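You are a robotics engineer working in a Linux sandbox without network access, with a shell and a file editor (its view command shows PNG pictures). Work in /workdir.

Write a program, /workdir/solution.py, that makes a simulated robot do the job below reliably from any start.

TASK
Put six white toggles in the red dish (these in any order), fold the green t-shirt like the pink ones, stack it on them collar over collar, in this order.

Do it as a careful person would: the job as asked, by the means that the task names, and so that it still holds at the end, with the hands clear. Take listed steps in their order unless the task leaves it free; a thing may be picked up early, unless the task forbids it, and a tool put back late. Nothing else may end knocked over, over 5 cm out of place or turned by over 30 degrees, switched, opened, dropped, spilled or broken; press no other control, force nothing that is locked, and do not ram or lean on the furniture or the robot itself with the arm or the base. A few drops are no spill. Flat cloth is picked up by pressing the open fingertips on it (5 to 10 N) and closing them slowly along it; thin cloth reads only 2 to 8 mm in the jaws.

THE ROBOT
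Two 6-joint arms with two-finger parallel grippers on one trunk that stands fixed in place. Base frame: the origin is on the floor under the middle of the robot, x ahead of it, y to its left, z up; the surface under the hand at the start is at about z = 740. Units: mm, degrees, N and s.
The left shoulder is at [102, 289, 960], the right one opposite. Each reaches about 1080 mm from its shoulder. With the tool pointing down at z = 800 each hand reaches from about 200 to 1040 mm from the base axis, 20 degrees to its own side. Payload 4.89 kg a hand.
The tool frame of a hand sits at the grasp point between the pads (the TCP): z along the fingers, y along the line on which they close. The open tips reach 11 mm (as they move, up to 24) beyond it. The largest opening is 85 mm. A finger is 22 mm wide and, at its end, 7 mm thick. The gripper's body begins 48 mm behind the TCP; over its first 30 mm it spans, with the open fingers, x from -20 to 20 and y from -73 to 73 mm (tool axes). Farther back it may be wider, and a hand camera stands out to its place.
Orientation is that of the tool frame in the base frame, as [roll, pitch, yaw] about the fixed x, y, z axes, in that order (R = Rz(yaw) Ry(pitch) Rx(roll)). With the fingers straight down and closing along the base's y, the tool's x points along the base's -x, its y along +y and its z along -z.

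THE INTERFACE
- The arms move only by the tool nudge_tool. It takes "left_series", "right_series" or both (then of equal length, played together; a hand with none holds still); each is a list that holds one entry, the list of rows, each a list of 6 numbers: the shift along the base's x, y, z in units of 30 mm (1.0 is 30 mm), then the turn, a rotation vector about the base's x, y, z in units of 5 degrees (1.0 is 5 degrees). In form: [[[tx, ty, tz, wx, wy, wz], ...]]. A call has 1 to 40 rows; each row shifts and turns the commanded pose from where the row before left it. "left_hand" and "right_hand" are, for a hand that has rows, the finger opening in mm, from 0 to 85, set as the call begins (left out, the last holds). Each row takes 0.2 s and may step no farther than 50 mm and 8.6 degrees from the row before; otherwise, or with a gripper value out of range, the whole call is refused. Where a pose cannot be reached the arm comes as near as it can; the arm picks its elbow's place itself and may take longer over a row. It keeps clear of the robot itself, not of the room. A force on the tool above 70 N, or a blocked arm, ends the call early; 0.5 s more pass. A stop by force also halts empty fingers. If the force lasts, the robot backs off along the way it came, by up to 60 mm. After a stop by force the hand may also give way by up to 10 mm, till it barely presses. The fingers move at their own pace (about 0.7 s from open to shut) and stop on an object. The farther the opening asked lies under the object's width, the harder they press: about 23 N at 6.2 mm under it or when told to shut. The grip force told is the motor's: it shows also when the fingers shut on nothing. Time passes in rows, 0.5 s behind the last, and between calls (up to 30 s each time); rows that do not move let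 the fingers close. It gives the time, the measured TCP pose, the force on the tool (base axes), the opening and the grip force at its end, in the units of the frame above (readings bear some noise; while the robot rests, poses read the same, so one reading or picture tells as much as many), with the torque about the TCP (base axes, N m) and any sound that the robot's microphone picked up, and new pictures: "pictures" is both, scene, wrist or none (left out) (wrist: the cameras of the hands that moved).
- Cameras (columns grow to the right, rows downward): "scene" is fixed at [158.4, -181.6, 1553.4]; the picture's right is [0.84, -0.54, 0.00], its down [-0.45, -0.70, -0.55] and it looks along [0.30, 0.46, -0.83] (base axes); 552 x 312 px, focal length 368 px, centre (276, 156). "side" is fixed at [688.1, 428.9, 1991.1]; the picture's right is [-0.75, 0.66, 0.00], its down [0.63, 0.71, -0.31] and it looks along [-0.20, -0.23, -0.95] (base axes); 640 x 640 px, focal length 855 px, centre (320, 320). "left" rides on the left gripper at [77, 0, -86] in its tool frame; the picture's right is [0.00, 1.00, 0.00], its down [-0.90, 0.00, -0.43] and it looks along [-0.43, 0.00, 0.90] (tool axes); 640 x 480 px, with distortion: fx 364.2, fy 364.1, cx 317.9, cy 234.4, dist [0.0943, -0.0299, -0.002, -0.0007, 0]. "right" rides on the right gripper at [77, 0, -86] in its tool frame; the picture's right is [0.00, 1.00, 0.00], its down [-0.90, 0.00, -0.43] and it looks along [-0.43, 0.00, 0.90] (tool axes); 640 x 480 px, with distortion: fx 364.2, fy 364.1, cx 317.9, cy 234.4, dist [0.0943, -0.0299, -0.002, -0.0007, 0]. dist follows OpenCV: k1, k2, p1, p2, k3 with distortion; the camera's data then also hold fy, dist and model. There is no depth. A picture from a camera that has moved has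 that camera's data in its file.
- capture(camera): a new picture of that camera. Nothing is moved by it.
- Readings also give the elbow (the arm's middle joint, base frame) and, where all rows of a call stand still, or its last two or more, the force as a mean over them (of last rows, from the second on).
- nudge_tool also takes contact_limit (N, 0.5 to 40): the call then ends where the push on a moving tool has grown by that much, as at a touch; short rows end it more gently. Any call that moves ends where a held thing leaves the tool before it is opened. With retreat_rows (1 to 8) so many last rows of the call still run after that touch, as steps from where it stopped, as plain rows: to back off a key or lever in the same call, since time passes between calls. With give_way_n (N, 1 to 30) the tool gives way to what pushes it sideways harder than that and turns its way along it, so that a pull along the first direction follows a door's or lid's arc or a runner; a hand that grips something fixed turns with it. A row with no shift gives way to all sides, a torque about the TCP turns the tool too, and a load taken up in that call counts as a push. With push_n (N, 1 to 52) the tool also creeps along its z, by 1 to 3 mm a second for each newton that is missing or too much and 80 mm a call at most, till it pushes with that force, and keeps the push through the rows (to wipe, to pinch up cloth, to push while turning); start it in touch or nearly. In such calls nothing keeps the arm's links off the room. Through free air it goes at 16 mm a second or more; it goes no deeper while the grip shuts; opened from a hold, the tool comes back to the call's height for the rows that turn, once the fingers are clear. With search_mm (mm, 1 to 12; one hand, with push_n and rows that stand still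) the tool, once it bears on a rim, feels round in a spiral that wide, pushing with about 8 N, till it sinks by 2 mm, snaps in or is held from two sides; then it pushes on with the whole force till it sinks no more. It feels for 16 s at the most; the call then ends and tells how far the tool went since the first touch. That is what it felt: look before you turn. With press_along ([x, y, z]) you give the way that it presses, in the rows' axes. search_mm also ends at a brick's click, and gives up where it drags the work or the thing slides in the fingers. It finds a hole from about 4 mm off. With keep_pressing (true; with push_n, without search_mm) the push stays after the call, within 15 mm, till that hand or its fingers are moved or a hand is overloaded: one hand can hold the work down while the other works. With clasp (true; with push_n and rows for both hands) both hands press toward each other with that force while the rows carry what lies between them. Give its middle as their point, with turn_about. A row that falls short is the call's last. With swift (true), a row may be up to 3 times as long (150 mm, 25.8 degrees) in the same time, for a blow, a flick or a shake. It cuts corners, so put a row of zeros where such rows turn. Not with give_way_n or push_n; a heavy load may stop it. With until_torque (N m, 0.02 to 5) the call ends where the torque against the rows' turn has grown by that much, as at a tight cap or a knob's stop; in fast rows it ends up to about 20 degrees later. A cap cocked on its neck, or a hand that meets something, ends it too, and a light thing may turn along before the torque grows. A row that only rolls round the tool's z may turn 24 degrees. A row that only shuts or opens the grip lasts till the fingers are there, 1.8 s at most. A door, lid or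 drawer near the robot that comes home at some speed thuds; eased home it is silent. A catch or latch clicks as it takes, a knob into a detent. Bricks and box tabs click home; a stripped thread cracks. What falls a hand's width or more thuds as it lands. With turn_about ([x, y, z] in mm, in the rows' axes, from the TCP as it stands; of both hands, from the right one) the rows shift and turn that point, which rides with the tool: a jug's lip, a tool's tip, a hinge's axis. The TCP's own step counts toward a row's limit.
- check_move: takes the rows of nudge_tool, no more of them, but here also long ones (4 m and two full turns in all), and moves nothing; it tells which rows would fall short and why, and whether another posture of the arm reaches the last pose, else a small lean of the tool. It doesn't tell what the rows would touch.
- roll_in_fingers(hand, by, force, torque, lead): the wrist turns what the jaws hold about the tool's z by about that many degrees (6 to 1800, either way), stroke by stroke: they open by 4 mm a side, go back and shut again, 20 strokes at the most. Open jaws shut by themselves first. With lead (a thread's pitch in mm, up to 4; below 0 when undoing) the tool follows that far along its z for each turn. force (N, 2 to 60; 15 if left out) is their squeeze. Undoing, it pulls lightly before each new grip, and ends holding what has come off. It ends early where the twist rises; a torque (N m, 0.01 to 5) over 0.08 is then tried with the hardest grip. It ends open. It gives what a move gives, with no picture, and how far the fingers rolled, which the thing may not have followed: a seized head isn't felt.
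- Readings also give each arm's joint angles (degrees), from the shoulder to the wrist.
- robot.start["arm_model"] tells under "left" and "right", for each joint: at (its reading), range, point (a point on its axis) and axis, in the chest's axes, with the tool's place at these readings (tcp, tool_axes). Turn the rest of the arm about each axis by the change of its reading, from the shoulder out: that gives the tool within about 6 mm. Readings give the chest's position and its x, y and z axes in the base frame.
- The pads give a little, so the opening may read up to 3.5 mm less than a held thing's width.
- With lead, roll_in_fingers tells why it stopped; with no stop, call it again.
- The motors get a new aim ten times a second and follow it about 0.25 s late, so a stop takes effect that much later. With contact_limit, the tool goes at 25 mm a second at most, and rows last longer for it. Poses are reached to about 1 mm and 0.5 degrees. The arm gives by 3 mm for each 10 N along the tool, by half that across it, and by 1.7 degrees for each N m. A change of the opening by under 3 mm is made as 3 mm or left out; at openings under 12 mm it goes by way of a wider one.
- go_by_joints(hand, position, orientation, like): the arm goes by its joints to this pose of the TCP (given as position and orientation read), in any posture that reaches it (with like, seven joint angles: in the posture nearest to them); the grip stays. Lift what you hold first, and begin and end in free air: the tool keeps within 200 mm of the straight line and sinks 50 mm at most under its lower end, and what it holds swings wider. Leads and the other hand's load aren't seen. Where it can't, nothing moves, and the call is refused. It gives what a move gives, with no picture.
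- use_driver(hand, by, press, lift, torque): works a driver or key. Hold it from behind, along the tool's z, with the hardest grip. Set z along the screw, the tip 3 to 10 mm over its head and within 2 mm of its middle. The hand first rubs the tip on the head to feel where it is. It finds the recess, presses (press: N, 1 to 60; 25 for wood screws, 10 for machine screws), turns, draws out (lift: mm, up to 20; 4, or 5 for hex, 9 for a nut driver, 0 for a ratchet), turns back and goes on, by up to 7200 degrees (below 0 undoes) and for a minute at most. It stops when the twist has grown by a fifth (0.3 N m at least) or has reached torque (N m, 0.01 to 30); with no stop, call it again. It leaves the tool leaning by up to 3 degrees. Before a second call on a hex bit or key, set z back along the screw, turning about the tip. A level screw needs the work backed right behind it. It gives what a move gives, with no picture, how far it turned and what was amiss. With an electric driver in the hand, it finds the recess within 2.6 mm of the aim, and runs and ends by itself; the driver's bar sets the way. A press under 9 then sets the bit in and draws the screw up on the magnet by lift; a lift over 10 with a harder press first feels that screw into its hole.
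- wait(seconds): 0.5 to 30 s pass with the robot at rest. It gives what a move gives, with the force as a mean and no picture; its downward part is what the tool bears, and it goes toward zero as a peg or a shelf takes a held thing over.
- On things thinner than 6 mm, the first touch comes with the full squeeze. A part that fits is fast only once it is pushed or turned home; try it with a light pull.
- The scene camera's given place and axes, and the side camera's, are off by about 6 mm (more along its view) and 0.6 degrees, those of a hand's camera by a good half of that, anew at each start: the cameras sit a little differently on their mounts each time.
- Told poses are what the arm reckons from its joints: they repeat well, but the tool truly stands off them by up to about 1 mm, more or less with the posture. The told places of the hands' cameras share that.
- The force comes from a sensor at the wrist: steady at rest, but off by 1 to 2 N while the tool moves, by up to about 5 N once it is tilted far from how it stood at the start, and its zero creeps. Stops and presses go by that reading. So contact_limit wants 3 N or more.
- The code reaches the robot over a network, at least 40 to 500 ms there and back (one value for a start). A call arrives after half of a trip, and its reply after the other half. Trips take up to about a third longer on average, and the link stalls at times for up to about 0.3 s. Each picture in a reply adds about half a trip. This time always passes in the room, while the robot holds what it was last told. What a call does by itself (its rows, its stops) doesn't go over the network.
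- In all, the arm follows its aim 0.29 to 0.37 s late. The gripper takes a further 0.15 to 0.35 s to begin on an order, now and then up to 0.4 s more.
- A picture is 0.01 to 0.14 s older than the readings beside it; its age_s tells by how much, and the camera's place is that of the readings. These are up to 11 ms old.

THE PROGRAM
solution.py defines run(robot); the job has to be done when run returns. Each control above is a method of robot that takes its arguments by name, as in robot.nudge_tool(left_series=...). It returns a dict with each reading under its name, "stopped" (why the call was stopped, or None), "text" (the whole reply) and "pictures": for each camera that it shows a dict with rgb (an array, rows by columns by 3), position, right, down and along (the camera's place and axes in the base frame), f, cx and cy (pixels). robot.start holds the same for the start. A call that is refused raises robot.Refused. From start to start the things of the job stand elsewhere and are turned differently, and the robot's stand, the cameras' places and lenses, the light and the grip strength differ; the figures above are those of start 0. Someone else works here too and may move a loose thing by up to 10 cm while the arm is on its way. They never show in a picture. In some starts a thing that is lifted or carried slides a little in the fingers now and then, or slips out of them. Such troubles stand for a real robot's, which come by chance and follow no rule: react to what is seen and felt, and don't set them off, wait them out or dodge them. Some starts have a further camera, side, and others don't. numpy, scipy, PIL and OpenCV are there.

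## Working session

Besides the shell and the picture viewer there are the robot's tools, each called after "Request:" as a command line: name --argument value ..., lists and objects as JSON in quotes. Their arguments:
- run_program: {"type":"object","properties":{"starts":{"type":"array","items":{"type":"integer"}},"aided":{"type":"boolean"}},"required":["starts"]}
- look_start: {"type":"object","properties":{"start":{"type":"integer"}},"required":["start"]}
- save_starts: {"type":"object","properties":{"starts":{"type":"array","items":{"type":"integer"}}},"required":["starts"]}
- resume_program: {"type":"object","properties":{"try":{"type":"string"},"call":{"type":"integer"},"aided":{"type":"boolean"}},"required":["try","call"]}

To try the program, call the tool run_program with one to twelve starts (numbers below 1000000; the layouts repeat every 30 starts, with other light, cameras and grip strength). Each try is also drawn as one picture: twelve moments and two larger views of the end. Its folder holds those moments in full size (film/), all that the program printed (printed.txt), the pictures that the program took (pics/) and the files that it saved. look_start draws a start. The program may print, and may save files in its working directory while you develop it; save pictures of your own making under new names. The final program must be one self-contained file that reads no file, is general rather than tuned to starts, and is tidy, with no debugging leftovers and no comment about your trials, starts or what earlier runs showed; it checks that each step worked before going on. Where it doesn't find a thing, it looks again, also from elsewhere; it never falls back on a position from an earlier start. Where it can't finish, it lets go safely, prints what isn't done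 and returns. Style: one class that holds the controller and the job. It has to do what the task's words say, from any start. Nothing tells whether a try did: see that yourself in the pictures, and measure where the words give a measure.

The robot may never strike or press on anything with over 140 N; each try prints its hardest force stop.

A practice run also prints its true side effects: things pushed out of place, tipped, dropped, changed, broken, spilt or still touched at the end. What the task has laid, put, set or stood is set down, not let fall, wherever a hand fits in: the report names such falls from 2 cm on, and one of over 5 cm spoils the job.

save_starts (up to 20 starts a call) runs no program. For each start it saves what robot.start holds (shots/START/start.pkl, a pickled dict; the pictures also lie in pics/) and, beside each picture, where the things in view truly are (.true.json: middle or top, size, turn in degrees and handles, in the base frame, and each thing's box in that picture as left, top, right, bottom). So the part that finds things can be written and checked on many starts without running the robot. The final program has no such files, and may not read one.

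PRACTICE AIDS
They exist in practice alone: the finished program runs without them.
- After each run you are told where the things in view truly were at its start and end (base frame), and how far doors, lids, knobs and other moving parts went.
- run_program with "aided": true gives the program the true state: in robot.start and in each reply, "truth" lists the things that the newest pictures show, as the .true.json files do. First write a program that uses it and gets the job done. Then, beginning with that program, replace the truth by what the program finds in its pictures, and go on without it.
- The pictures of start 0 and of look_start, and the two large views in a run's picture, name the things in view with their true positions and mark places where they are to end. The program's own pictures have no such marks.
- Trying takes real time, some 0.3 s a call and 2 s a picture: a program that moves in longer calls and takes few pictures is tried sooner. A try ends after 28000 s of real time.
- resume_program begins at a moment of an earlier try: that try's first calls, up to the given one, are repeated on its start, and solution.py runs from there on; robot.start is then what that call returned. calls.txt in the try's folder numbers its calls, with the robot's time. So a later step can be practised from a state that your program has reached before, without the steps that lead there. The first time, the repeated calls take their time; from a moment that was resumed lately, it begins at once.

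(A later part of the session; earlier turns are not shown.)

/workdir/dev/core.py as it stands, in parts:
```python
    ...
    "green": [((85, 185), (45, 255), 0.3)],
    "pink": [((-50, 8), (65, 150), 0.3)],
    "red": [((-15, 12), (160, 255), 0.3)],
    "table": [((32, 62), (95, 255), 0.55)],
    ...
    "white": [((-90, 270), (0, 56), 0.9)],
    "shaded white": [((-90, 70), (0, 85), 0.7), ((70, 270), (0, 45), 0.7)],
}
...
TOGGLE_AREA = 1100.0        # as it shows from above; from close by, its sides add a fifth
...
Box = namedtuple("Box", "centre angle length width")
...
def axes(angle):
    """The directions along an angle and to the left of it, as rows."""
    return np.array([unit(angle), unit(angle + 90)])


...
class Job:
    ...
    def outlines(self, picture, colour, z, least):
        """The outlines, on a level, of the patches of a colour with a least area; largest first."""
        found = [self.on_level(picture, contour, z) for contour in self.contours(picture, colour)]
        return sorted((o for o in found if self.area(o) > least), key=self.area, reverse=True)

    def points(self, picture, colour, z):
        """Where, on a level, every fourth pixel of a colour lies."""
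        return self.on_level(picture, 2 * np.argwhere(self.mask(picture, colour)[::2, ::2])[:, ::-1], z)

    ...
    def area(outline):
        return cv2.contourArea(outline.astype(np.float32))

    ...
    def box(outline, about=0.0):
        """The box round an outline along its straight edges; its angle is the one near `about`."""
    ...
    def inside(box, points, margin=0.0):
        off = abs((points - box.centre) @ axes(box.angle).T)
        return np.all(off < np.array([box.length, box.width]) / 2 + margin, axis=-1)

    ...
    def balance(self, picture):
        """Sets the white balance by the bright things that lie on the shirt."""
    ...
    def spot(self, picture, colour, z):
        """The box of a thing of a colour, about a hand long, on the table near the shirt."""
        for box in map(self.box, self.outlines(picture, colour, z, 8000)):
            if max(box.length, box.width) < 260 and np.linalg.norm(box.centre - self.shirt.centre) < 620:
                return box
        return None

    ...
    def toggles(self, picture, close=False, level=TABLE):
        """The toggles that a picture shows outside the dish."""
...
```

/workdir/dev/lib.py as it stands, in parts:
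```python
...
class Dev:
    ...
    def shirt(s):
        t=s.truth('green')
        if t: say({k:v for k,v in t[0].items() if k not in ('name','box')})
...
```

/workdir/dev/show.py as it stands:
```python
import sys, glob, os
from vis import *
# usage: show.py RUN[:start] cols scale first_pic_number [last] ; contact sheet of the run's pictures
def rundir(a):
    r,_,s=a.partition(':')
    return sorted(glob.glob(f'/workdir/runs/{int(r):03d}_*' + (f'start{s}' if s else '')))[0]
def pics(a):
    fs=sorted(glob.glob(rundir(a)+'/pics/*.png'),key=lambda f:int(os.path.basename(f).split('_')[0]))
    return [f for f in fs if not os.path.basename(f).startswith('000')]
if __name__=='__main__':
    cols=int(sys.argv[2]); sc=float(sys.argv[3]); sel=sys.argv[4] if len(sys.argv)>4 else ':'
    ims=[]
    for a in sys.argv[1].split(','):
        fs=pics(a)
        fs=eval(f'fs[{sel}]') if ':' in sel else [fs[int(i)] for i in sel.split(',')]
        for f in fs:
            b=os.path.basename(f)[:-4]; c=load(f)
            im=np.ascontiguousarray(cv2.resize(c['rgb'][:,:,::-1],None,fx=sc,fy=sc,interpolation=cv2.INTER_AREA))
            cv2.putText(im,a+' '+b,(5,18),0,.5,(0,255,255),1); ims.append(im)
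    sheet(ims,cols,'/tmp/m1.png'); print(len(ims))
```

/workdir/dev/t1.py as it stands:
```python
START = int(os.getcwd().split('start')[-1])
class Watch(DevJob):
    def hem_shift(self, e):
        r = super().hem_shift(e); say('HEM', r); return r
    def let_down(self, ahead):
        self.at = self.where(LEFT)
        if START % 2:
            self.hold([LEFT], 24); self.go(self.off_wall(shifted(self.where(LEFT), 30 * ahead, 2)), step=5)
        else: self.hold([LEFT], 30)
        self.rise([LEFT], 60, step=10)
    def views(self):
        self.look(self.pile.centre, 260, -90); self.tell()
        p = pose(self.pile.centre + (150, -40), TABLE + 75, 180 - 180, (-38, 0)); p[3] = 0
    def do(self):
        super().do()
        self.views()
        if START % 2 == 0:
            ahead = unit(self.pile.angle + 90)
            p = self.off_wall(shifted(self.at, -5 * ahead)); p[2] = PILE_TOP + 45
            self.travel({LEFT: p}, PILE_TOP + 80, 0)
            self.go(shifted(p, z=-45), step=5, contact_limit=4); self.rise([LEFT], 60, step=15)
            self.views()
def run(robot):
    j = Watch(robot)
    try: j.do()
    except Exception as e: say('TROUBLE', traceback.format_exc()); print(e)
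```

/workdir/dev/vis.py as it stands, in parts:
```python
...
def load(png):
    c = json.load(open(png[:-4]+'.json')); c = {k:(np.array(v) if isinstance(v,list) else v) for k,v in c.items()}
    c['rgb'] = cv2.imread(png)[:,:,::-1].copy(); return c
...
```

```bash
cd /workdir/dev && python - <<'E'
s=open('core.py').read()
def rep(a,b,n=1):
    global s
    assert s.count(a)==n,(a,s.count(a))
    s=s.replace(a,b)
rep('''"shaded white": [((-90, 70), (0, 85), 0.7), ((70, 270), (0, 45), 0.7)],''','''"shaded white": [((-8, 70), (0, 90), 0.7), ((-90, 270), (0, 56), 0.7)],''')
rep('''"red": [((-15, 12), (160, 255), 0.3)]''','''"red": [((-15, 12), (130, 255), 0.3)]''')
rep('''"pink": [((-50, 8), (65, 150), 0.3)]''','''"pink": [((-50, 0), (65, 125), 0.3)]''')
open('core.py','w').write(s)
E
cat > off5.py <<'E'
from vis import *
from show import *
from core import *
import glob,sys
for d in sorted(sum([glob.glob(f'/workdir/runs/{p}*') for p in sys.argv[1:]],[])):
    fs=sorted(glob.glob(d+'/pics/*left.png'))[1:]
    J=Job.__new__(Job); J.camera_fix=np.zeros(6); J.dish=None; J.gains=np.ones(3)
    c=load(fs[0]); J.balance(c); J.shirt=J.box(J.outlines(c,'green',740,30000)[0])
    w=lambda c: dict(c,rgb=(c['rgb']*J.gains).astype(np.uint8))
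    cs=[w(load(f)) for f in fs]
    sv=[(J.spot(c,'red',775),J.spot(c,'pink',770)) for c in cs[2:4]]
    J.dish=next(s[0] for s in sv if s[0]); pile=next(s[1] for s in sv if s[1]); J.wall=J.shirt.centre[1]+475
    out=[];ov=[];near=[]; worst=[]
    for c in cs[3:]:
        z=c['position'][2]
        if abs(z-1040)<9 and J.outlines(c,'red',775,9000):
            dish=J.box(J.outlines(c,'red',775,9000)[0])
            if dish.length < dish.width: dish = Box(dish.centre, dish.angle + 90, dish.width, dish.length)
            n=sum(max(1, round(J.area(o) / TOGGLE_AREA)) for o in J.outlines(c, "shaded white", 756, 450) if J.inside(dish, o, 5).all())
            red=J.points(c,'red',756); places = [dish.centre + np.array([a, b]) @ axes(dish.angle) for a in (-40, 40, 0) for b in (-25, 25)]
            bare = np.array([J.inside(Box(place, dish.angle, 30, 40), red).sum() for place in places]); out.append(n)
            if n in (3,5): worst.append(bare.tolist())
        elif abs(z-1261)<9 and len(out) and out[-1]<6: ov.append(len(J.toggles(c)))
        elif 915<z<930 and len(out) and out[-1]<6: near.append(len(J.toggles(c,True)))
    print(os.path.basename(d),np.round(pile[2:]),'dish',''.join(map(str,out)),'ov',''.join(map(str,ov)),'near',''.join(map(str,near)),worst[:1],worst[-1:])
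E
python off5.py 019 021_start69 022
```

```text
019_start60 [187. 177.] dish 0123456 ov 654321 near 434213 [[42, 35, 57, 566, 518, 490]] [[120, 50, 57, 87, 40, 514]]
019_start65 [190. 178.] dish 0123433345 ov 6543210 near 334121 [[64, 32, 67, 583, 486, 561]] [[134, 28, 132, 48, 61, 559]]
019_start73 [186. 177.] dish 012113456 ov 654321 near 334221 [[68, 83, 97, 577, 484, 554]] [[115, 76, 114, 72, 66, 554]]
019_start74 [188. 179.] dish 0123456 ov 654321 near 332223 [[85, 71, 49, 527, 475, 517]] [[124, 78, 85, 48, 61, 499]]
019_start76 [188. 176.] dish 0123456 ov 654321 near 3342021 [[30, 56, 60, 581, 488, 538]] [[80, 39, 47, 107, 53, 534]]
019_start78 [188. 176.] dish 0123456 ov 654321 near 334222 [[44, 73, 56, 567, 478, 536]] [[47, 61, 105, 59, 64, 535]]
021_start69 [186. 175.] dish 0100211134354446 ov 654321 near 334121 [[49, 26, 106, 570, 482, 550]] [[48, 102, 75, 112, 484, 95]]
022_start101 [186. 175.] dish 0123456 ov 654321 near 333311 [[28, 48, 119, 569, 514, 505]] [[124, 62, 112, 557, 73, 69]]
022_start102 [187. 176.] dish 012345556 ov 65432111 near 43422111 [[77, 101, 60, 541, 481, 547]] [[102, 93, 65, 80, 87, 547]]
022_start92 [187. 176.] dish 0123456 ov 654321 near 334221 [[55, 448, 85, 71, 526, 492]] [[137, 33, 75, 74, 60, 485]]
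022_start93 [188. 176.] dish 0123456 ov 654321 near 334221 [[457, 34, 53, 62, 512, 508]] [[463, 93, 127, 143, 43, 52]]
022_start94 [190. 179.] dish 0123456 ov 654321 near 234211 [[35, 526, 70, 38, 474, 540]] [[99, 528, 77, 6, 49, 51]]
022_start97 [188. 178.] dish 01234536 ov 654321 near 333121 [[115, 567, 478, 59, 50, 557]] [[103, 573, 33, 133, 108, 52]]
```

```bash
cd /workdir/dev && python - <<'E'
import glob,re,numpy as np
for d in sorted(glob.glob('/workdir/runs/0*')):
    try: L=open(d+'/log.txt').read().split('\n')
    except: continue
    T=[eval(l[4:]) for l in L if l.startswith('TOG')]
    if not T: continue
    first=np.array([t[0] for T0 in T[:3] for t in T0])
    odd={tuple(np.round(t[0],-1)) for T0 in T[3:] for t in T0 if np.linalg.norm(first-t[0],axis=1).min()>16}
    D=np.array([eval(l[5:l.rindex(']')+1])[0] for l in L if l.startswith('DISH [')])
    print(d[14:],odd or '',np.ptp(D,axis=0).round() if len(D) and np.ptp(D,axis=0).max()>5 else '',end=' | ')
E
```

```text
010_start0   | 010_start14 {(np.float64(340.0), np.float64(260.0)), (np.float64(340.0), np.float64(210.0))}  | 014_start30 {(np.float64(310.0), np.float64(180.0))}  | 014_start42 {(np.float64(240.0), np.float64(130.0))}  | 014_start44   | 014_start46 {(np.float64(1000.0), np.float64(-360.0))}  | 014_start48 {(np.float64(240.0), np.float64(180.0))}  | 014_start49 {(np.float64(340.0), np.float64(400.0))}  | 019_start60 {(np.float64(190.0), np.float64(30.0))}  | 019_start65 {(np.float64(860.0), np.float64(-260.0)), (np.float64(340.0), np.float64(240.0))}  | 019_start73   | 019_start74   | 019_start76   | 019_start78 {(np.float64(240.0), np.float64(190.0))}  | 021_start65 {(np.float64(340.0), np.float64(240.0))}  | 021_start69   | 021_start73   | 021_start76   | 021_start78 {(np.float64(240.0),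 np.float64(190.0))}  | 022_start101 {(np.float64(240.0), np.float64(190.0))}  | 022_start102 {(np.float64(240.0), np.float64(140.0))}  | 022_start92 {(np.float64(460.0), np.float64(510.0))}  | 022_start93   | 022_start94   | 022_start97   | 
```

```bash
cd /workdir/dev; wc -l core.py devtail.py t1.py; cat core.py
```

```text
  694 core.py
   38 devtail.py
   26 t1.py
  758 total
"""Puts the toggles in the dish, folds the green T-shirt and stacks it on the pink ones.

The shirt lies on its front, collar away from the robot. Both hands fold its sides in and lay
its collar half on its hem half. The left hand then turns this packet round on the table, with
the open fingers pressed on it, and draws it by its edge onto the pile.

A hand's pose is [x, y, z, yaw, lean_x, lean_y]: the place of the shut fingertips (mm), the turn
about the vertical (0: the fingers close along y) and how far the fingers point along x and y
(degrees). Everything is measured with the left hand's camera.
"""
from collections import namedtuple

import cv2
import numpy as np
from scipy.optimize import least_squares
from scipy.spatial.transform import Rotation

LEFT, RIGHT = "left", "right"
TABLE = 740.0

# The robot.
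DOWN = Rotation.from_euler("y", 180, degrees=True)
TIP = 24.0                  # shut fingertips beyond the TCP
WRIST = 266.0               # from the fingertips back to the wrist's centre
CAMERA = np.array([77.0, 0.0, -86.0])
FINGER_MARKS = np.array([[-11.0, -44.2, 11.0], [-11.0, 44.2, 11.0], [8.6, 48.0, 11.0]])
PARK = np.array([420.0, -330.0, 1000.0, 0.0, 0.0, 0.0])

# Ranges of hue (degrees) and saturation (0 to 255), and the least brightness (of the median).
COLOURS = {
    "green": [((85, 185), (45, 255), 0.3)],
    "pink": [((-50, 0), (65, 125), 0.3)],
    "red": [((-15, 12), (130, 255), 0.3)],
    "table": [((32, 62), (95, 255), 0.55)],
    "colourful": [((-90, 270), (60, 255), 0.0)],
    "white": [((-90, 270), (0, 56), 0.9)],
    "shaded white": [((-8, 70), (0, 90), 0.7), ((-90, 270), (0, 56), 0.7)],
}

# The things.
TOGGLES = 6
TOGGLE_MIDDLE = 12.0        # over what it lies on
TOGGLE_AREA = 1100.0        # as it shows from above; from close by, its sides add a fifth
DISH_FLOOR, DISH_RIM = TABLE + 4, TABLE + 35
PILE_TOP = TABLE + 40

# Cloth is pinched at its edge, with one finger beside it and the other a bite's length on it.
SIDE_OPENING = 42.0
SIDE_BITE = {LEFT: 25.0, RIGHT: 30.0}       # the left hand takes the cuff, the right one the hem
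SIDE_ROUNDING = {LEFT: 12.0, RIGHT: -2.0}    # how far a side's edge ends up inside its fold line
SIDE_SWEEP = {LEFT: 55.0, RIGHT: 45.0}
SHOULDER_OPENING, SHOULDER_BITE, SHOULDER_INSET = 46.0, 36.0, 20.0
SHOULDER_SPRING = 8.0       # the shoulders are let go that much short, for the neck to lie on the hem
TOW_OPENING, TOW_BITE, TOW_LEAN = 56.0, 42.0, 7.0
TOW_LEAD = 27.0             # of the packet's edge over the fingertips, once it is let go
TOW_START = 275.0           # from the pile's middle to the packet's
TOW_PATH = ((246, 30), (196, 85), (136, 105), (86, 102), (41, 75), (11, 38), (0, 18))  # to go, height

Box = namedtuple("Box", "centre angle length width")
Toggle = namedtuple("Toggle", "centre angle pixel")


def unit(angle):
    return np.array([np.cos(np.radians(angle)), np.sin(np.radians(angle))])


def axes(angle):
    """The directions along an angle and to the left of it, as rows."""
    return np.array([unit(angle), unit(angle + 90)])


def wrap(angle, period=360.0, about=0.0):
    """The angle that equals this one, give or take periods, and lies nearest to `about`."""
    return about + (angle - about + period / 2) % period - period / 2


def pose(xy, z, yaw=0.0, lean=(0.0, 0.0)):
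    return np.array([xy[0], xy[1], z, yaw, lean[0], lean[1]], float)


def shifted(p, xy=(0.0, 0.0), z=0.0):
    return p + pose(xy, z)


def arc(p, way, radius, flatness, rise, steps):
    """Poses on a flattened half circle from a pose, over and along a way, that ends a little higher."""
    return [shifted(p, (1 - np.cos(t)) * radius * way, flatness * radius * np.sin(t) + rise * t / np.pi)
            for t in np.linspace(0, np.pi, steps + 1)[1:]]


def attitude(p):
    lean = Rotation.from_rotvec([p[5], -p[4], 0], degrees=True)
    return lean * Rotation.from_euler("z", p[3], degrees=True) * DOWN


class Job:
    def __init__(self, robot):
        self.robot = robot
        self.reading = robot.start
        self.shoulder = np.array(robot.start["arm_model"][LEFT]["point"][0][:2])
        self.camera_fix = np.zeros(6)       # shift and turn of the left camera, in the tool's axes
        self.gains = np.ones(3)             # its white balance
        self.wall = None                    # y of the table's left edge
        self.shirt = self.dish = self.pile = None
        self.undone = []

    # ------------------------------------------------------------------ moving

    def where(self, hand):
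        turn = Rotation.from_euler("xyz", self.reading[hand + "_orientation"], degrees=True)
        fingers = turn.apply([0, 0, 1])
        lean = np.degrees(fingers[:2] / np.sinc(np.arccos(min(-fingers[2], 1)) / np.pi))
        p = pose((0, 0), 0, 0, lean)
        p[3] = -(attitude(p).inv() * turn).as_rotvec(degrees=True)[2]
        p[:3] = np.array(self.reading[hand + "_position"]) + TIP * fingers
        return p

    def width(self, hand):
        return self.reading[hand + "_width"]

    def rows(self, paths, step, turn):
        """The rows that take the hands, in step with each other, through their lists of poses."""
        tracks = {hand: [self.where(hand)] for hand in paths}
        for goals in zip(*paths.values()):
            legs = [np.asarray(goal) - track[-1] for goal, track in zip(goals, tracks.values())]
            count = max(max(np.linalg.norm(leg[:3]) / step, np.linalg.norm(leg[3:]) / turn) for leg in legs)
            count = max(1, int(np.ceil(count)))
            for leg, track in zip(legs, tracks.values()):
                track.extend([track[-1] + leg * (i + 1) / count for i in range(count)])
        rows = {}
        for hand, track in tracks.items():
            turns = Rotation.concatenate([attitude(p) for p in track])
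            tcp = np.array(track)[:, :3] - turns.apply([0, 0, TIP])
            spins = (turns[1:] * turns[:-1].inv()).as_rotvec(degrees=True)
            rows[hand] = np.hstack([np.diff(tcp, axis=0) / 30, spins / 5]).tolist()
        return rows

    def send(self, rows, opening=None, **options):
        """Plays rows, given per hand; returns why they ended early, or None."""
        for first in range(0, len(next(iter(rows.values()))), 40):
            call = {hand + "_series": [r[first:first + 40]] for hand, r in rows.items()}
            if opening is not None:
                call.update({hand + "_hand": float(opening) for hand in rows})
            self.reading = self.robot.nudge_tool(**call, **options)
            if self.reading["stopped"]:
                return self.reading["stopped"]
            if "out of reach" in self.reading["text"]:
                return "a pose is out of reach"
        return None

    def move(self, paths, opening=None, step=45.0, turn=8.0, **options):
        return self.send(self.rows(paths, step, turn), opening, **options)

    def go(self, *path, **options):
        return self.move({LEFT: path}, **options)

    def hold(self, hands, opening=None, rows=1, **options):
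        return self.send({hand: [[0.0] * 6] * rows for hand in hands}, opening, **options)

    def rise(self, hands, height, step=45.0):
        return self.move({hand: [shifted(self.where(hand), z=height)] for hand in hands}, step=step)

    def route(self, goals, height):
        """Paths to poses: straight up, across at no less than a height, and down."""
        paths = {}
        for hand, goal in goals.items():
            up, over = self.where(hand), np.array(goal, float)
            up[2], over[2] = max(up[2], height), max(over[2], height)
            across = [up + (over - up) * f for f in (0, 0.25, 0.5, 0.75, 1)]
            paths[hand] = [self.off_wall(p) if hand == LEFT else p for p in across] + [goal]
        return paths

    def travel(self, goals, height, opening=None):
        stopped = self.move(self.route(goals, height), opening)
        if stopped:
            raise RuntimeError(stopped)

    def reachable(self, goals):
        rows = self.rows(self.route(goals, TABLE + 90), 300, 45)
        return "short" not in self.robot.check_move(**{hand + "_series": [r] for hand, r in rows.items()})["text"]

    def forearm(self, p):
        """Where the left forearm ends with the hand at a pose."""
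        fingers = attitude(p).apply([0, 0, 1])
        wrist = p[:3] - WRIST * fingers
        out = wrist[:2] - self.shoulder
        pan = np.arctan2(out[1], out[0]) + np.arcsin(min(133.3 / np.linalg.norm(out), 1))
        side = np.array([-np.sin(pan), np.cos(pan), 0])
        back = np.cross(side, fingers)
        return wrist + 99.7 * back / np.linalg.norm(back) + 127 * side

    def off_wall(self, p):
        """The pose, leaning as far as keeps the left forearm off the wall and off its shoulder."""
        p = np.array(p, float)
        for _ in range(90):
            end = self.forearm(p)
            if self.wall is not None and end[1] > self.wall - 75:
                p[5] += 1
            elif np.linalg.norm(end - [*self.shoulder, 960]) < 175:
                p[4] -= 1
            else:
                break
        return p

    def press(self, hands, force):
        """Lowers hands that stand just over cloth until they press on it."""
        for _ in range(8):
            self.hold(hands, rows=3, push_n=force)
            if all(self.reading[hand + "_contact_force"][2] > 0.6 * force for hand in hands):
                return
        raise RuntimeError("the fingers found nothing to press on")

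    def pinch(self, goals, opening, force=6.0):
        """Pinches up cloth at poses. Unless every hand has some, all let go again."""
        self.travel(goals, TABLE + 90, opening)
        self.press(goals, force)
        self.hold(goals, 0, rows=3, push_n=force)
        if len(self.holding(goals)) == len(goals):
            return True
        self.rise(goals, 5)
        self.hold(goals, 30)
        self.rise(goals, 50, step=15)
        return False

    def holding(self, hands):
        return [hand for hand in hands if self.width(hand) > 0.7]

    def carry(self, paths, step):
        """Takes pinched cloth along paths; a hand that loses it rises clear and stays behind."""
        while paths and self.move(paths, step=step):
            kept = self.holding(paths)
            if len(kept) == len(paths):
                raise RuntimeError(self.reading["stopped"] or "a pose is out of reach")
            hand = next(iter(paths))
            done = int(np.argmin([np.linalg.norm((p - self.where(hand))[:3]) for p in paths[hand]]))
            self.rise([hand for hand in paths if hand not in kept], 40)
            paths = {hand: paths[hand][done:] for hand in kept}
        return list(paths)

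    # ------------------------------------------------------------------ seeing

    def snap(self):
        picture = self.robot.capture(camera=LEFT)["pictures"][LEFT]
        return dict(picture, rgb=(picture["rgb"] * self.gains).astype(np.uint8), tool=attitude(self.where(LEFT)))

    def look(self, xy, height, yaw=0.0, back=13.0, opening=85.0):
        """A picture from a height over a point of the table, with the right hand parked."""
        p = pose((0, 0), 0, yaw, -back * unit(yaw))
        p[:3] = np.array([*xy, TABLE + height]) - attitude(p).apply(CAMERA - [0, 0, TIP])
        goals = {LEFT: self.off_wall(p)}
        if np.linalg.norm((self.where(RIGHT) - PARK)[:3]) > 20:
            goals[RIGHT] = PARK
        self.move(self.route(goals, TABLE + 110), opening)
        return self.snap()

    def rays(self, picture, pixels):
        """The camera's place and the directions of pixels."""
        lens = np.array([[picture["f"], 0, picture["cx"]],
                         [0, picture.get("fy", picture["f"]), picture["cy"]], [0, 0, 1]])
        flat = cv2.undistortPoints(np.asarray(pixels, float).reshape(-1, 1, 2), lens,
                                   np.asarray(picture.get("dist", np.zeros(5)), float))[:, 0]
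        rays = flat[:, :1] * picture["right"] + flat[:, 1:] * picture["down"] + picture["along"]
        if "tool" not in picture:
            return picture["position"], rays
        shift, turn = picture["tool"].apply(self.camera_fix.reshape(2, 3))
        return picture["position"] + shift, Rotation.from_rotvec(turn, degrees=True).apply(rays)

    def on_level(self, picture, pixels, z):
        if not len(pixels):
            return np.zeros((0, 2))
        origin, rays = self.rays(picture, pixels)
        return (origin + rays * (z - origin[2]) / np.minimum(rays[:, 2:], -0.05))[:, :2]

    @staticmethod
    def mask(picture, colour):
        hsv = cv2.cvtColor(cv2.GaussianBlur(picture["rgb"], (0, 0), 0.9), cv2.COLOR_RGB2HSV_FULL)
        hue, saturation, value = wrap(hsv[..., 0] * 360.0 / 256, 360, 90), hsv[..., 1], hsv[..., 2]
        found = np.zeros(hue.shape, np.uint8)
        for hues, saturations, brightness in COLOURS[colour]:
            found |= ((hue >= hues[0]) & (hue <= hues[1]) & (value > brightness * np.median(value))
                      & (saturation >= saturations[0]) & (saturation <= saturations[1]))
        return cv2.morphologyEx(found, cv2.MORPH_OPEN, np.ones((3, 3)))

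    def contours(self, picture, colour):
        found, _ = cv2.findContours(self.mask(picture, colour), cv2.RETR_EXTERNAL, cv2.CHAIN_APPROX_NONE)
        return [contour[:, 0] for contour in found if len(contour) > 15]

    def outlines(self, picture, colour, z, least):
        """The outlines, on a level, of the patches of a colour with a least area; largest first."""
        found = [self.on_level(picture, contour, z) for contour in self.contours(picture, colour)]
        return sorted((o for o in found if self.area(o) > least), key=self.area, reverse=True)

    def points(self, picture, colour, z):
        """Where, on a level, every fourth pixel of a colour lies."""
        return self.on_level(picture, 2 * np.argwhere(self.mask(picture, colour)[::2, ::2])[:, ::-1], z)

    @staticmethod
    def area(outline):
        return cv2.contourArea(outline.astype(np.float32))

    @staticmethod
    def box(outline, about=0.0):
        """The box round an outline along its straight edges; its angle is the one near `about`."""
        chords = np.roll(outline, max(3, len(outline) // 40), axis=0) - outline
        lengths, angles = np.linalg.norm(chords, axis=1), np.degrees(np.arctan2(chords[:, 1], chords[:, 0]))
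        trials = about + np.arange(-45, 45, 0.25)
        votes = np.exp(-0.5 * (wrap(angles[None] - trials[:, None], 90) / 7) ** 2) @ lengths
        angle = trials[np.argmax(votes)]
        low, high = np.percentile(outline @ axes(angle).T, [2, 98], axis=0)
        return Box((low + high) / 2 @ axes(angle), angle, *(high - low))

    @staticmethod
    def inside(box, points, margin=0.0):
        off = abs((points - box.centre) @ axes(box.angle).T)
        return np.all(off < np.array([box.length, box.width]) / 2 + margin, axis=-1)

    def find(self, colour, z, least, views, **options):
< truncated lines 323-428 >
... picture, close=False, level=TABLE):
        """The toggles that a picture shows outside the dish."""
        colour, area = ("shaded white", 1.2 * TOGGLE_AREA) if close else ("white", TOGGLE_AREA)
        colourful, found = self.mask(picture, "colourful"), []
        for contour in self.contours(picture, colour):
            middle = contour.mean(axis=0)
            around = np.clip(middle + 1.6 * (contour - middle), 0, np.array(colourful.shape[::-1]) - 1).astype(int)
            count = round(self.area(self.on_level(picture, contour, level + TOGGLE_MIDDLE)) / area + 0.05)
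            if not 1 <= count <= 3 or colourful[around[:, 1], around[:, 0]].mean() < 0.6:
                continue
            filled = cv2.fillPoly(np.zeros_like(colourful), [contour], 1)
            pixels = np.argwhere(filled)[:, ::-1]
            points = self.on_level(picture, pixels, level + TOGGLE_MIDDLE)
            _, labels, _ = cv2.kmeans(points.astype(np.float32), count, None, (cv2.TERM_CRITERIA_MAX_ITER, 20, 0),
                                      3, cv2.KMEANS_PP_CENTERS)
            for part in labels.T == np.arange(count)[:, None]:
                spread, ways = np.linalg.eigh(np.cov(points[part].T))
                if 3.5 < np.sqrt(spread[0]) and 8 < np.sqrt(spread[1]) < 18:
                    angle = np.degrees(np.arctan2(ways[1, 1], ways[0, 1]))
                    found.append(Toggle(points[part].mean(axis=0), angle, pixels[part].mean(axis=0)))
        return [toggle for toggle in found if self.is_loose(toggle.centre)]

    def is_loose(self, xy):
        if self.dish and (self.inside(self.dish, xy) or xy[1] > self.wall):
            return False
        return np.linalg.norm(xy - self.shirt.centre) < 650 and xy[1] > self.shirt.centre[1] - 320

    def see_dish(self, **options):
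        """Measures the dish; returns how many toggles it holds and the hand's pose at a free place."""
        dish, picture = self.measure(self.dish, "red", DISH_RIM, 300, **options)
        if dish.length < dish.width:
            dish = Box(dish.centre, dish.angle + 90, dish.width, dish.length)
        self.dish, level = dish, DISH_FLOOR + TOGGLE_MIDDLE
        count = sum(max(1, round(self.area(o) / TOGGLE_AREA)) for o in self.outlines(picture, "shaded white", level, 450)
                    if self.inside(dish, o, 5).all())
        red, yaw = self.points(picture, "red", level), wrap(dish.angle + 90, 180, 20)
        places = [dish.centre + np.array([a, b]) @ axes(dish.angle) for a in (-40, 40, 0) for b in (-25, 25)]
        bare = np.array([self.inside(Box(place, dish.angle, 30, 40), red).sum() for place in places])
        return count, self.off_wall(pose(places[np.argmax(bare >= 0.8 * bare.max())], DISH_FLOOR + 2, yaw))

    def dish_moved(self):
        """Whether the table shows where the dish was."""
        picture = self.snap()
        return self.inside(self.dish, self.points(picture, "table", DISH_RIM), -9).sum() > 150

    def pick_toggle(self, toggle, lengthwise):
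        level = PILE_TOP if self.inside(self.pile, toggle.centre) else TABLE
        turn, opening = (90, 70) if lengthwise else (0, 50)
        for _ in range(3):
            above = self.off_wall(pose(toggle.centre, level + 70, wrap(toggle.angle + turn, 180, 10)))
            stopped = self.move(self.route({LEFT: above}, TABLE + 70), opening)
            near = self.toggles(self.snap(), True, level)
            if stopped or not near:
                return False
            toggle = min(near, key=lambda t: np.linalg.norm(t.centre - above[:2]))
            if np.linalg.norm(toggle.centre - above[:2]) < 12:
                break
        else:
            return False
        grip = self.off_wall(pose(toggle.centre, level + 5, wrap(toggle.angle + turn, 180, above[3])))
        grip[2] += opening / 2 * abs(attitude(grip).apply([0, 1, 0])[2])
        self.go(shifted(grip, z=28))
        self.go(grip, step=5, contact_limit=6)
        if self.where(LEFT)[2] < grip[2] + 5:
            self.hold([LEFT], 0)
            if self.width(LEFT) > 12:
                return True
            self.hold([LEFT], opening)
        self.rise([LEFT], 60)
        return False

    def place_toggle(self, place):
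        """Takes the held toggle low over the table to a place in the dish and sets it down."""
        for tries_left in (3, 2, 1, 0):
            place = shifted(place, z=22 * np.sin(np.radians(np.linalg.norm(place[4:]))))
            up, over = self.where(LEFT), shifted(place, z=DISH_RIM + 10 - DISH_FLOOR)
            up[2] = max(DISH_RIM + 12, up[2] + 15)
            self.go(*[self.off_wall(up + (over - up) * f) for f in np.linspace(0, 1, 6)])
            if self.width(LEFT) < 12:
                return
            if not (tries_left and self.dish_moved()):
                self.go(place, step=5, contact_limit=4)
                if not tries_left or self.where(LEFT)[2] < place[2] + 14:
                    break
            place = self.see_dish(opening=None)[1]
        self.hold([LEFT], max(self.width(LEFT), 20) + 7)
        back = self.where(LEFT)
        back[:3] -= attitude(back).apply([0, 0, 55])
        self.go(back)

    def clear_toggles(self):
        """Puts loose toggles in the dish till it holds them all; tells whether it does."""
        failures = 0
        for _ in range(TOGGLES + 10):
            count, place = self.see_dish()
            centre = self.shirt.centre
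            views = [(centre - (50, 0), 520)]
            if count < TOGGLES:
                views += [(self.dish.centre - (50, 130), 480, -90), (centre + (150, 0), 450), (centre - (0, 100), 450, -90),
                          (self.pile.centre - (0, 40), 450, -90, 25), (centre - (50, 0), 380, 60)]
            loose = next(filter(None, (self.toggles(self.look(*view)) for view in views)), None)
            if not loose:
                return count >= TOGGLES
            loose.sort(key=lambda toggle: np.linalg.norm(toggle.centre - self.dish.centre))
            if self.pick_toggle(loose[failures % len(loose)], lengthwise=failures % 3 == 2):
                failures = 0
                self.place_toggle(place)
            else:
                failures += 1
        raise RuntimeError("a toggle could not be picked up")

    # ------------------------------------------------------------------ folding

    def room_needed(self):
        """The least drag of the shirt, right and ahead, that brings all its folds into both arms' reach."""
        frame, yaw = axes(self.shirt.angle), self.shirt.angle
        ahead, aside = self.shirt.length / 2, self.shirt.width / 2
        stations = [((ahead / 2, aside, 0), (-ahead, aside * 2 / 3, 0)),
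                    ((ahead, 68, -90), (ahead, -68, 90)), ((-ahead, 68, -90), (-ahead, -68, 90))]
        for drag in (np.array([slant, -1]) @ frame * way for way in range(0, 220, 20) for slant in (0.4, 0)):
            middle = self.shirt.centre + drag + 25 * frame[1]
            if all(self.reachable({hand: pose(middle + np.array([u, v]) @ frame, TABLE, yaw + turn)
                                   for hand, (u, v, turn) in zip((LEFT, RIGHT), station)}) for station in stations):
                return drag
        raise RuntimeError("the arms cannot reach the shirt")

    def fold_side(self, side, width, drag=(0.0, 0.0)):
        """Folds a side (-1 right, 1 left) in till the body has a width, after a drag by that side."""
        for attempt in range(5):
            outline = self.see_shirt()
            up, out = axes(self.shirt.angle) * [[1], [side]]
            u, v = outline @ up, outline @ out
            hem = np.percentile(u, 2)
            body = (u > hem + 15) & (u < hem + 180)
            edge = np.percentile(v[body], 25) + width
            cuff = np.argsort(np.where(u > hem + 200, v, -np.inf))[-4:]
            ends = {LEFT: (u[cuff].mean() + 2, v[cuff].mean()), RIGHT: (hem + 15, np.percentile(v[u < hem + 60], 92))}
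            ends = {hand: end for hand, end in ends.items() if end[1] - edge > 35}
            if not ends:
                return
            deeper = 4 * attempt
            opening = SIDE_OPENING + deeper
            held = {hand: b - SIDE_BITE[hand] - deeper for hand, (_, b) in ends.items()}
            goals = {hand: pose(ends[hand][0] * up + (held[hand] + opening / 2) * out, TABLE + 4, self.shirt.angle,
                                -1.5 * out) for hand in ends}
            if not self.pinch(goals, opening):
                continue
            if np.any(drag):
                self.carry({hand: [shifted(goal, 10 * out, 12), shifted(goal, drag, 12)] for hand, goal in goals.items()}, 15)
                goals = {hand: shifted(goal, drag) for hand, goal in goals.items()}
                self.shirt, drag = self.shirt._replace(centre=self.shirt.centre + drag), (0.0, 0.0)
            paths = {}
            for hand in self.holding(goals):
                radius = max(held[hand] - edge - SIDE_ROUNDING[hand], 10)
                paths[hand] = arc(goals[hand], -out, radius, 0.85, 15 if hand == RIGHT else 17 + 2 * side, 20)
            hands = self.carry(paths, 25)
            if hands:
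                self.hold(hands, 24)
                self.move({hand: [shifted(paths[hand][-1], -SIDE_SWEEP[hand] * out)] for hand in hands}, step=8)
        raise RuntimeError("a side of the shirt could not be folded in")

    def hem_shift(self, expected):
        """How far the middle of the hem, seen past the raised shoulders, lies from where it is expected."""
        outlines = self.outlines(self.snap(), "green", TABLE + 8, 3000)
        if not outlines:
            return np.zeros(2)
        frame = axes(self.shirt.angle)
        u, v = ((outlines[0] - expected) @ frame.T).T
        end = u < u.min() + 25
        shift = np.array([np.median(u[end]), np.percentile(v[end], [3, 97]).mean()])
        return shift @ frame if np.ptp(v[end]) > 0.8 * self.pile.width and abs(shift).max() < 40 else np.zeros(2)

    def fold_half(self):
        """Lays the collar half on the hem half, with a hand at each shoulder."""
        for attempt in range(4):
            outline = self.see_shirt(z=TABLE + 6)
            if self.shirt.length < 1.3 * self.pile.length:
                return
            up, across = axes(self.shirt.angle)
            u, v = outline @ up, outline @ across
            sides = np.percentile(v[u > u.max() - 80], [15, 85])
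            middle, aside = sides.mean(), max(np.ptp(sides) / 2 - SHOULDER_INSET, 64)
            opening = SHOULDER_OPENING + 5 * attempt
            hem = np.percentile(u, 2) + opening / 2         # the closing fingers draw the shirt along
            goals, arcs = {}, {}
            for hand, side in ((LEFT, 1), (RIGHT, -1)):
                held = u[abs(v - middle - side * aside) < 6].max() - SHOULDER_BITE - 5 * attempt
                goals[hand] = pose((held + opening / 2) * up + (middle + side * aside) * across, TABLE + 7,
                                   self.shirt.angle - 90 * side, -3 * up)
                radius = (held + opening / 2 - (hem + u.max() - held + SHOULDER_SPRING)) / 2
                arcs[hand] = arc(goals[hand], -up, radius, 0.75, 18, 26)
            hands = self.pinch(goals, opening) and self.carry({hand: arcs[hand][:17] for hand in arcs}, 45)
            if not hands:
                continue
            shift = self.hem_shift(hem * up + middle * across)
            paths = {hand: [shifted(p, shift * min(i / 6, 1)) for i, p in enumerate(arcs[hand][17:], 1)] for hand in hands}
            hands = self.carry(paths, 45)
            if hands:
                self.hold(hands, 24)
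                self.move({hand: [shifted(paths[hand][-1], z=7), shifted(paths[hand][-1], -50 * up, 12)] for hand in hands},
                          step=8)
        raise RuntimeError("the shirt could not be folded in half")

    def fold(self):
        outline = self.see_shirt()
        u, v = (outline @ axes(self.shirt.angle).T).T
        body = np.ptp(np.percentile(v[(u > u.min() + 25) & (u < u.min() + 180)], [25, 75]))
        self.fold_side(-1, (body + self.pile.width) / 2, self.room_needed())
        self.fold_side(1, self.pile.width)
        self.fold_half()

    # ------------------------------------------------------------------ stacking

    def slide(self, shift, turn):
        """Presses the open fingers on the packet and slides and turns it on the table."""
        self.travel({LEFT: pose(self.shirt.centre, TABLE + 1, -turn / 2)}, TABLE + 70, 80)
        self.press([LEFT], 5)
        start, change = self.where(LEFT), pose(shift, 0, 1.02 * turn)
        off_edge = (30.0 if abs(turn) > 45 else 0.0, 0.0)
        self.go(*[shifted(start + change * f, off_edge) for f in (0.2, 0.8)], start + change, step=12, turn=7, push_n=5)
        self.rise([LEFT], 60)
        self.shirt = self.shirt._replace(centre=self.shirt.centre + shift)

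    def line_up(self, turn):
        """Brings the packet beside the pile and square with it, after a turn."""
        for _ in range(5):
            self.pile, _ = self.measure(self.pile, "pink", PILE_TOP - 10, 370)
            self.see_shirt(330, TABLE + 12)
            shift = self.pile.centre - TOW_START * unit(self.pile.angle + 90) - self.shirt.centre
            turn += self.pile.angle - self.shirt.angle
            if np.linalg.norm(shift) < 10 and abs(turn) < 3.5:
                return
            self.slide(shift, turn)
            turn = 0.0
        raise RuntimeError("the folded shirt could not be lined up with the pile")

    def tow(self):
        """Draws the packet by its left edge onto the pile: high enough to leave the pile in place,
        and low enough for its other edge to stay supported, so that the fold there keeps."""
        packet, pile = self.shirt, self.pile
        ahead = unit(pile.angle + 90)
        xy = packet.centre + (packet.width / 2 - TOW_BITE + TOW_OPENING / 2) * ahead
        if not self.pinch({LEFT: pose(xy, TABLE + 6, packet.angle, -TOW_LEAN * ahead)}, TOW_OPENING, 8.0):
            return False
        end = pile.centre + (packet.width / 2 - TOW_LEAD) * ahead
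        path = [self.off_wall(pose(end - to_go * ahead, PILE_TOP + min(height, packet.width - 82), pile.angle))
                for to_go, height in TOW_PATH]
        if not self.carry({LEFT: path}, 14):
            return False
        self.go(shifted(self.where(LEFT), z=-22), step=3, contact_limit=3)
        self.let_down(ahead)
        return True

    def let_down(self, ahead):
        self.hold([LEFT], 30)
        self.rise([LEFT], 60, step=10)

    def stack(self):
        self.line_up(180.0)
        for _ in range(3):
            if self.tow():
                break
            self.line_up(0.0)
        self.shirt, _ = self.measure(self.pile, "green", PILE_TOP + 10, 370)

    # ------------------------------------------------------------------ the job

    def do(self):
        self.survey()
        self.clear_toggles()
        self.fold()
        self.stack()
```

```bash
cd /workdir/dev; cat devtail.py; echo ------; cat t1.py; echo -----; cat sum.sh; echo ----; cat fin.py; echo ----; cat pk.py; echo ---; cat show.py
```

```text
import os, traceback
_LOG = open('log.txt', 'w')
def say(*a):
    print(*[np.round(x, 1).tolist() if isinstance(x, (np.ndarray, float, np.floating)) else x for x in a], file=_LOG, flush=True)
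def bx(b): return None if b is None else [np.round(b.centre,1).tolist()]+[round(float(x),1) for x in b[1:]]
class DevJob(Job):
    def send(self, rows, opening=None, **options):
        r = super().send(rows, opening, **options)
        t = self.reading
        say(' ', t['clock'], len(next(iter(rows.values()))), opening, options or '', *[x for h in rows for x in (h[0], self.where(h), 'F', t[h+'_contact_force'][2], 'w', t[h+'_width'], t[h+'_gripper_force'])], 'TOUCH' if r and 'as much as was asked' in r else 'STOP ' + r[:200] if r else '')
        if r == 'a pose is out of reach': say([l for l in t['text'].split('\n') if 'reach' in l])
        return r
    def snap(self):
        rep = self.robot.capture(camera=LEFT); self.truth = rep.get('truth') or []
        p = rep["pictures"][LEFT]; return dict(p, rgb=(p["rgb"] * self.gains).astype(np.uint8), tool=attitude(self.where(LEFT)))
    def tell(self):
        for t in self.truth:
            if 'green' in str(t.get('name', t)): say('TRUE', {k: v for k, v in t.items() if k not in ('box', 'name', 'boxes')})
    def see_shirt(self, *a, **k):
        o = super().see_shirt(*a, **k); say('SHIRT', bx(self.shirt), 'area', round(self.area(o))); self.tell(); return o
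    def see_dish(self, **k):
        o = super().see_dish(**k); say('DISH', bx(self.dish), o[0]); return o
    def measure(self, box, colour, *a, **k):
        o = super().measure(box, colour, *a, **k)
        if colour != 'red': say('MEAS', colour, bx(o[0]))
        if colour == 'green': self.tell()
        return o
    def survey(self):
        super().survey(); say('SURVEY', np.round(self.gains, 2).tolist(), np.round(self.camera_fix, 2).tolist(), self.wall, bx(self.shirt), bx(self.dish), bx(self.pile))
    def toggles(self, p, *a):
        t = super().toggles(p, *a); say('TOG', [(np.round(c).tolist(), round(a)) for c, a, _ in t]); return t
    def room_needed(self):
        r = super().room_needed(); say('DRAG', r); return r
    def dish_moved(self):
        r = super().dish_moved()
        if r: say('DISHMOVED')
        return r
------
START = int(os.getcwd().split('start')[-1])
class Watch(DevJob):
    def hem_shift(self, e):
        r = super().hem_shift(e); say('HEM', r); return r
    def let_down(self, ahead):
        self.at = self.where(LEFT)
        if START % 2:
            self.hold([LEFT], 24); self.go(self.off_wall(shifted(self.where(LEFT), 30 * ahead, 2)), step=5)
        else: self.hold([LEFT], 30)
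        self.rise([LEFT], 60, step=10)
    def views(self):
        self.look(self.pile.centre, 260, -90); self.tell()
        p = pose(self.pile.centre + (150, -40), TABLE + 75, 180 - 180, (-38, 0)); p[3] = 0
    def do(self):
        super().do()
        self.views()
        if START % 2 == 0:
            ahead = unit(self.pile.angle + 90)
            p = self.off_wall(shifted(self.at, -5 * ahead)); p[2] = PILE_TOP + 45
            self.travel({LEFT: p}, PILE_TOP + 80, 0)
            self.go(shifted(p, z=-45), step=5, contact_limit=4); self.rise([LEFT], 60, step=15)
            self.views()
def run(robot):
    j = Watch(robot)
    try: j.do()
    except Exception as e: say('TROUBLE', traceback.format_exc()); print(e)
-----
for d in /workdir/runs/$1_start*; do echo == $(basename $d) $(grep -c "^DISH " $d/log.txt) dishlooks; grep -E "DRAG|HEM|MEAS green|STOP|TROUBLE|Error|DISHMOVED|reach|UNDONE" $d/log.txt | cut -c1-200 | tr '\n' ';'; grep "MEAS pink" $d/log.txt | tail -1;  grep "3 0 {'push_n': 8" $d/log.txt | grep -o "w .*" | tr '\n' ';'; grep -o "'top_z': [0-9.]*" $d/log.txt | tail -4 | cut -c10- | tr '\n' ' '; echo; done
----
import sys,glob,re,numpy as np
# true corner-based size of the packet at the end, against my measure
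for r in sys.argv[1:]:
  for d in sorted(glob.glob(f'/workdir/runs/{r}_start*')):
    L=open(d+'/log.txt').read().split('\n')
    k=[i for i,l in enumerate(L) if l.startswith('MEAS green')]
    if not k: print(d[-12:],'-'); continue
    m=eval(L[k[-1]][11:]); T=[l for l in L[k[-1]:] if l.startswith('TRUE')]
    strip=[eval(l[6:].split(' area')[0]) for l in L if l.startswith('SHIRT')]
    sw=[s[3] for s in strip if s[2]>300][-1]
    if not T: print(d[-12:],m); continue
    t=eval(T[-1][5:]); a=np.radians(m[1]); R=np.array([[np.cos(a),np.sin(a)],[-np.sin(a),np.cos(a)]])
    c=(np.array(t['corners'])[:,:2]-m[0])@R.T
    print(d[-12:],'strip',sw,'table',strip[-1][2:],'pile',m[2:],'corners u',np.sort(c[:,0]).round(),'v',np.sort(c[:,1]).round(),'neck',((np.array(t['neck'][:2])-m[0])@R.T).round(),t['neck'][2],'top',t['top_z'])
----
import sys,re
from vis import *
from show import *
from core import *
# ortho views of strip / packet / turned packet / end
J=Job.__new__(Job); J.dish=None
ims=[]
for r in sys.argv[1].split(','):
    J.camera_fix=np.zeros(6)
    fs=[f for f in pics(r) if 'left' in f]
    sel=[]
    for f in fs[-12:]:
        c=load(f); o=J.outlines(c,'green',748,15000)
        if not o: continue
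        b=J.box(o[0]); sel.append((c,b,c['position'][2]))
    strip=[s for s in sel if s[1].length>300 and s[1].width<230][-1:]
    near=[s for s in sel if abs(s[2]-1070)<12]
    for (c,b,_),z in [(s,746) for s in strip]+[(s,752) for s in near[:1]+near[-1:]]+[(sel[-1],790)]:
        o=J.outlines(c,'green',z,15000); b=J.box(o[0]); x,y=b.centre
        im=ortho(c,x-210,x+210,y-150,y+150,z,1.0); cv2.putText(im,r,(5,410),0,.5,(255,255,0)); ims.append(im)
sheet(ims,int(sys.argv[2]) if len(sys.argv)>2 else 4,'/tmp/m1.png')
---
import sys, glob, os
from vis import *
# usage: show.py RUN[:start] cols scale first_pic_number [last] ; contact sheet of the run's pictures
def rundir(a):
    r,_,s=a.partition(':')
    return sorted(glob.glob(f'/workdir/runs/{int(r):03d}_*' + (f'start{s}' if s else '')))[0]
def pics(a):
    fs=sorted(glob.glob(rundir(a)+'/pics/*.png'),key=lambda f:int(os.path.basename(f).split('_')[0]))
    return [f for f in fs if not os.path.basename(f).startswith('000')]
if __name__=='__main__':
    cols=int(sys.argv[2]); sc=float(sys.argv[3]); sel=sys.argv[4] if len(sys.argv)>4 else ':'
    ims=[]
    for a in sys.argv[1].split(','):
        fs=pics(a)
        fs=eval(f'fs[{sel}]') if ':' in sel else [fs[int(i)] for i in sel.split(',')]
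        for f in fs:
            b=os.path.basename(f)[:-4]; c=load(f)
            im=np.ascontiguousarray(cv2.resize(c['rgb'][:,:,::-1],None,fx=sc,fy=sc,interpolation=cv2.INTER_AREA))
            cv2.putText(im,a+' '+b,(5,18),0,.5,(0,255,255),1); ims.append(im)
    sheet(ims,cols,'/tmp/m1.png'); print(len(ims))
```

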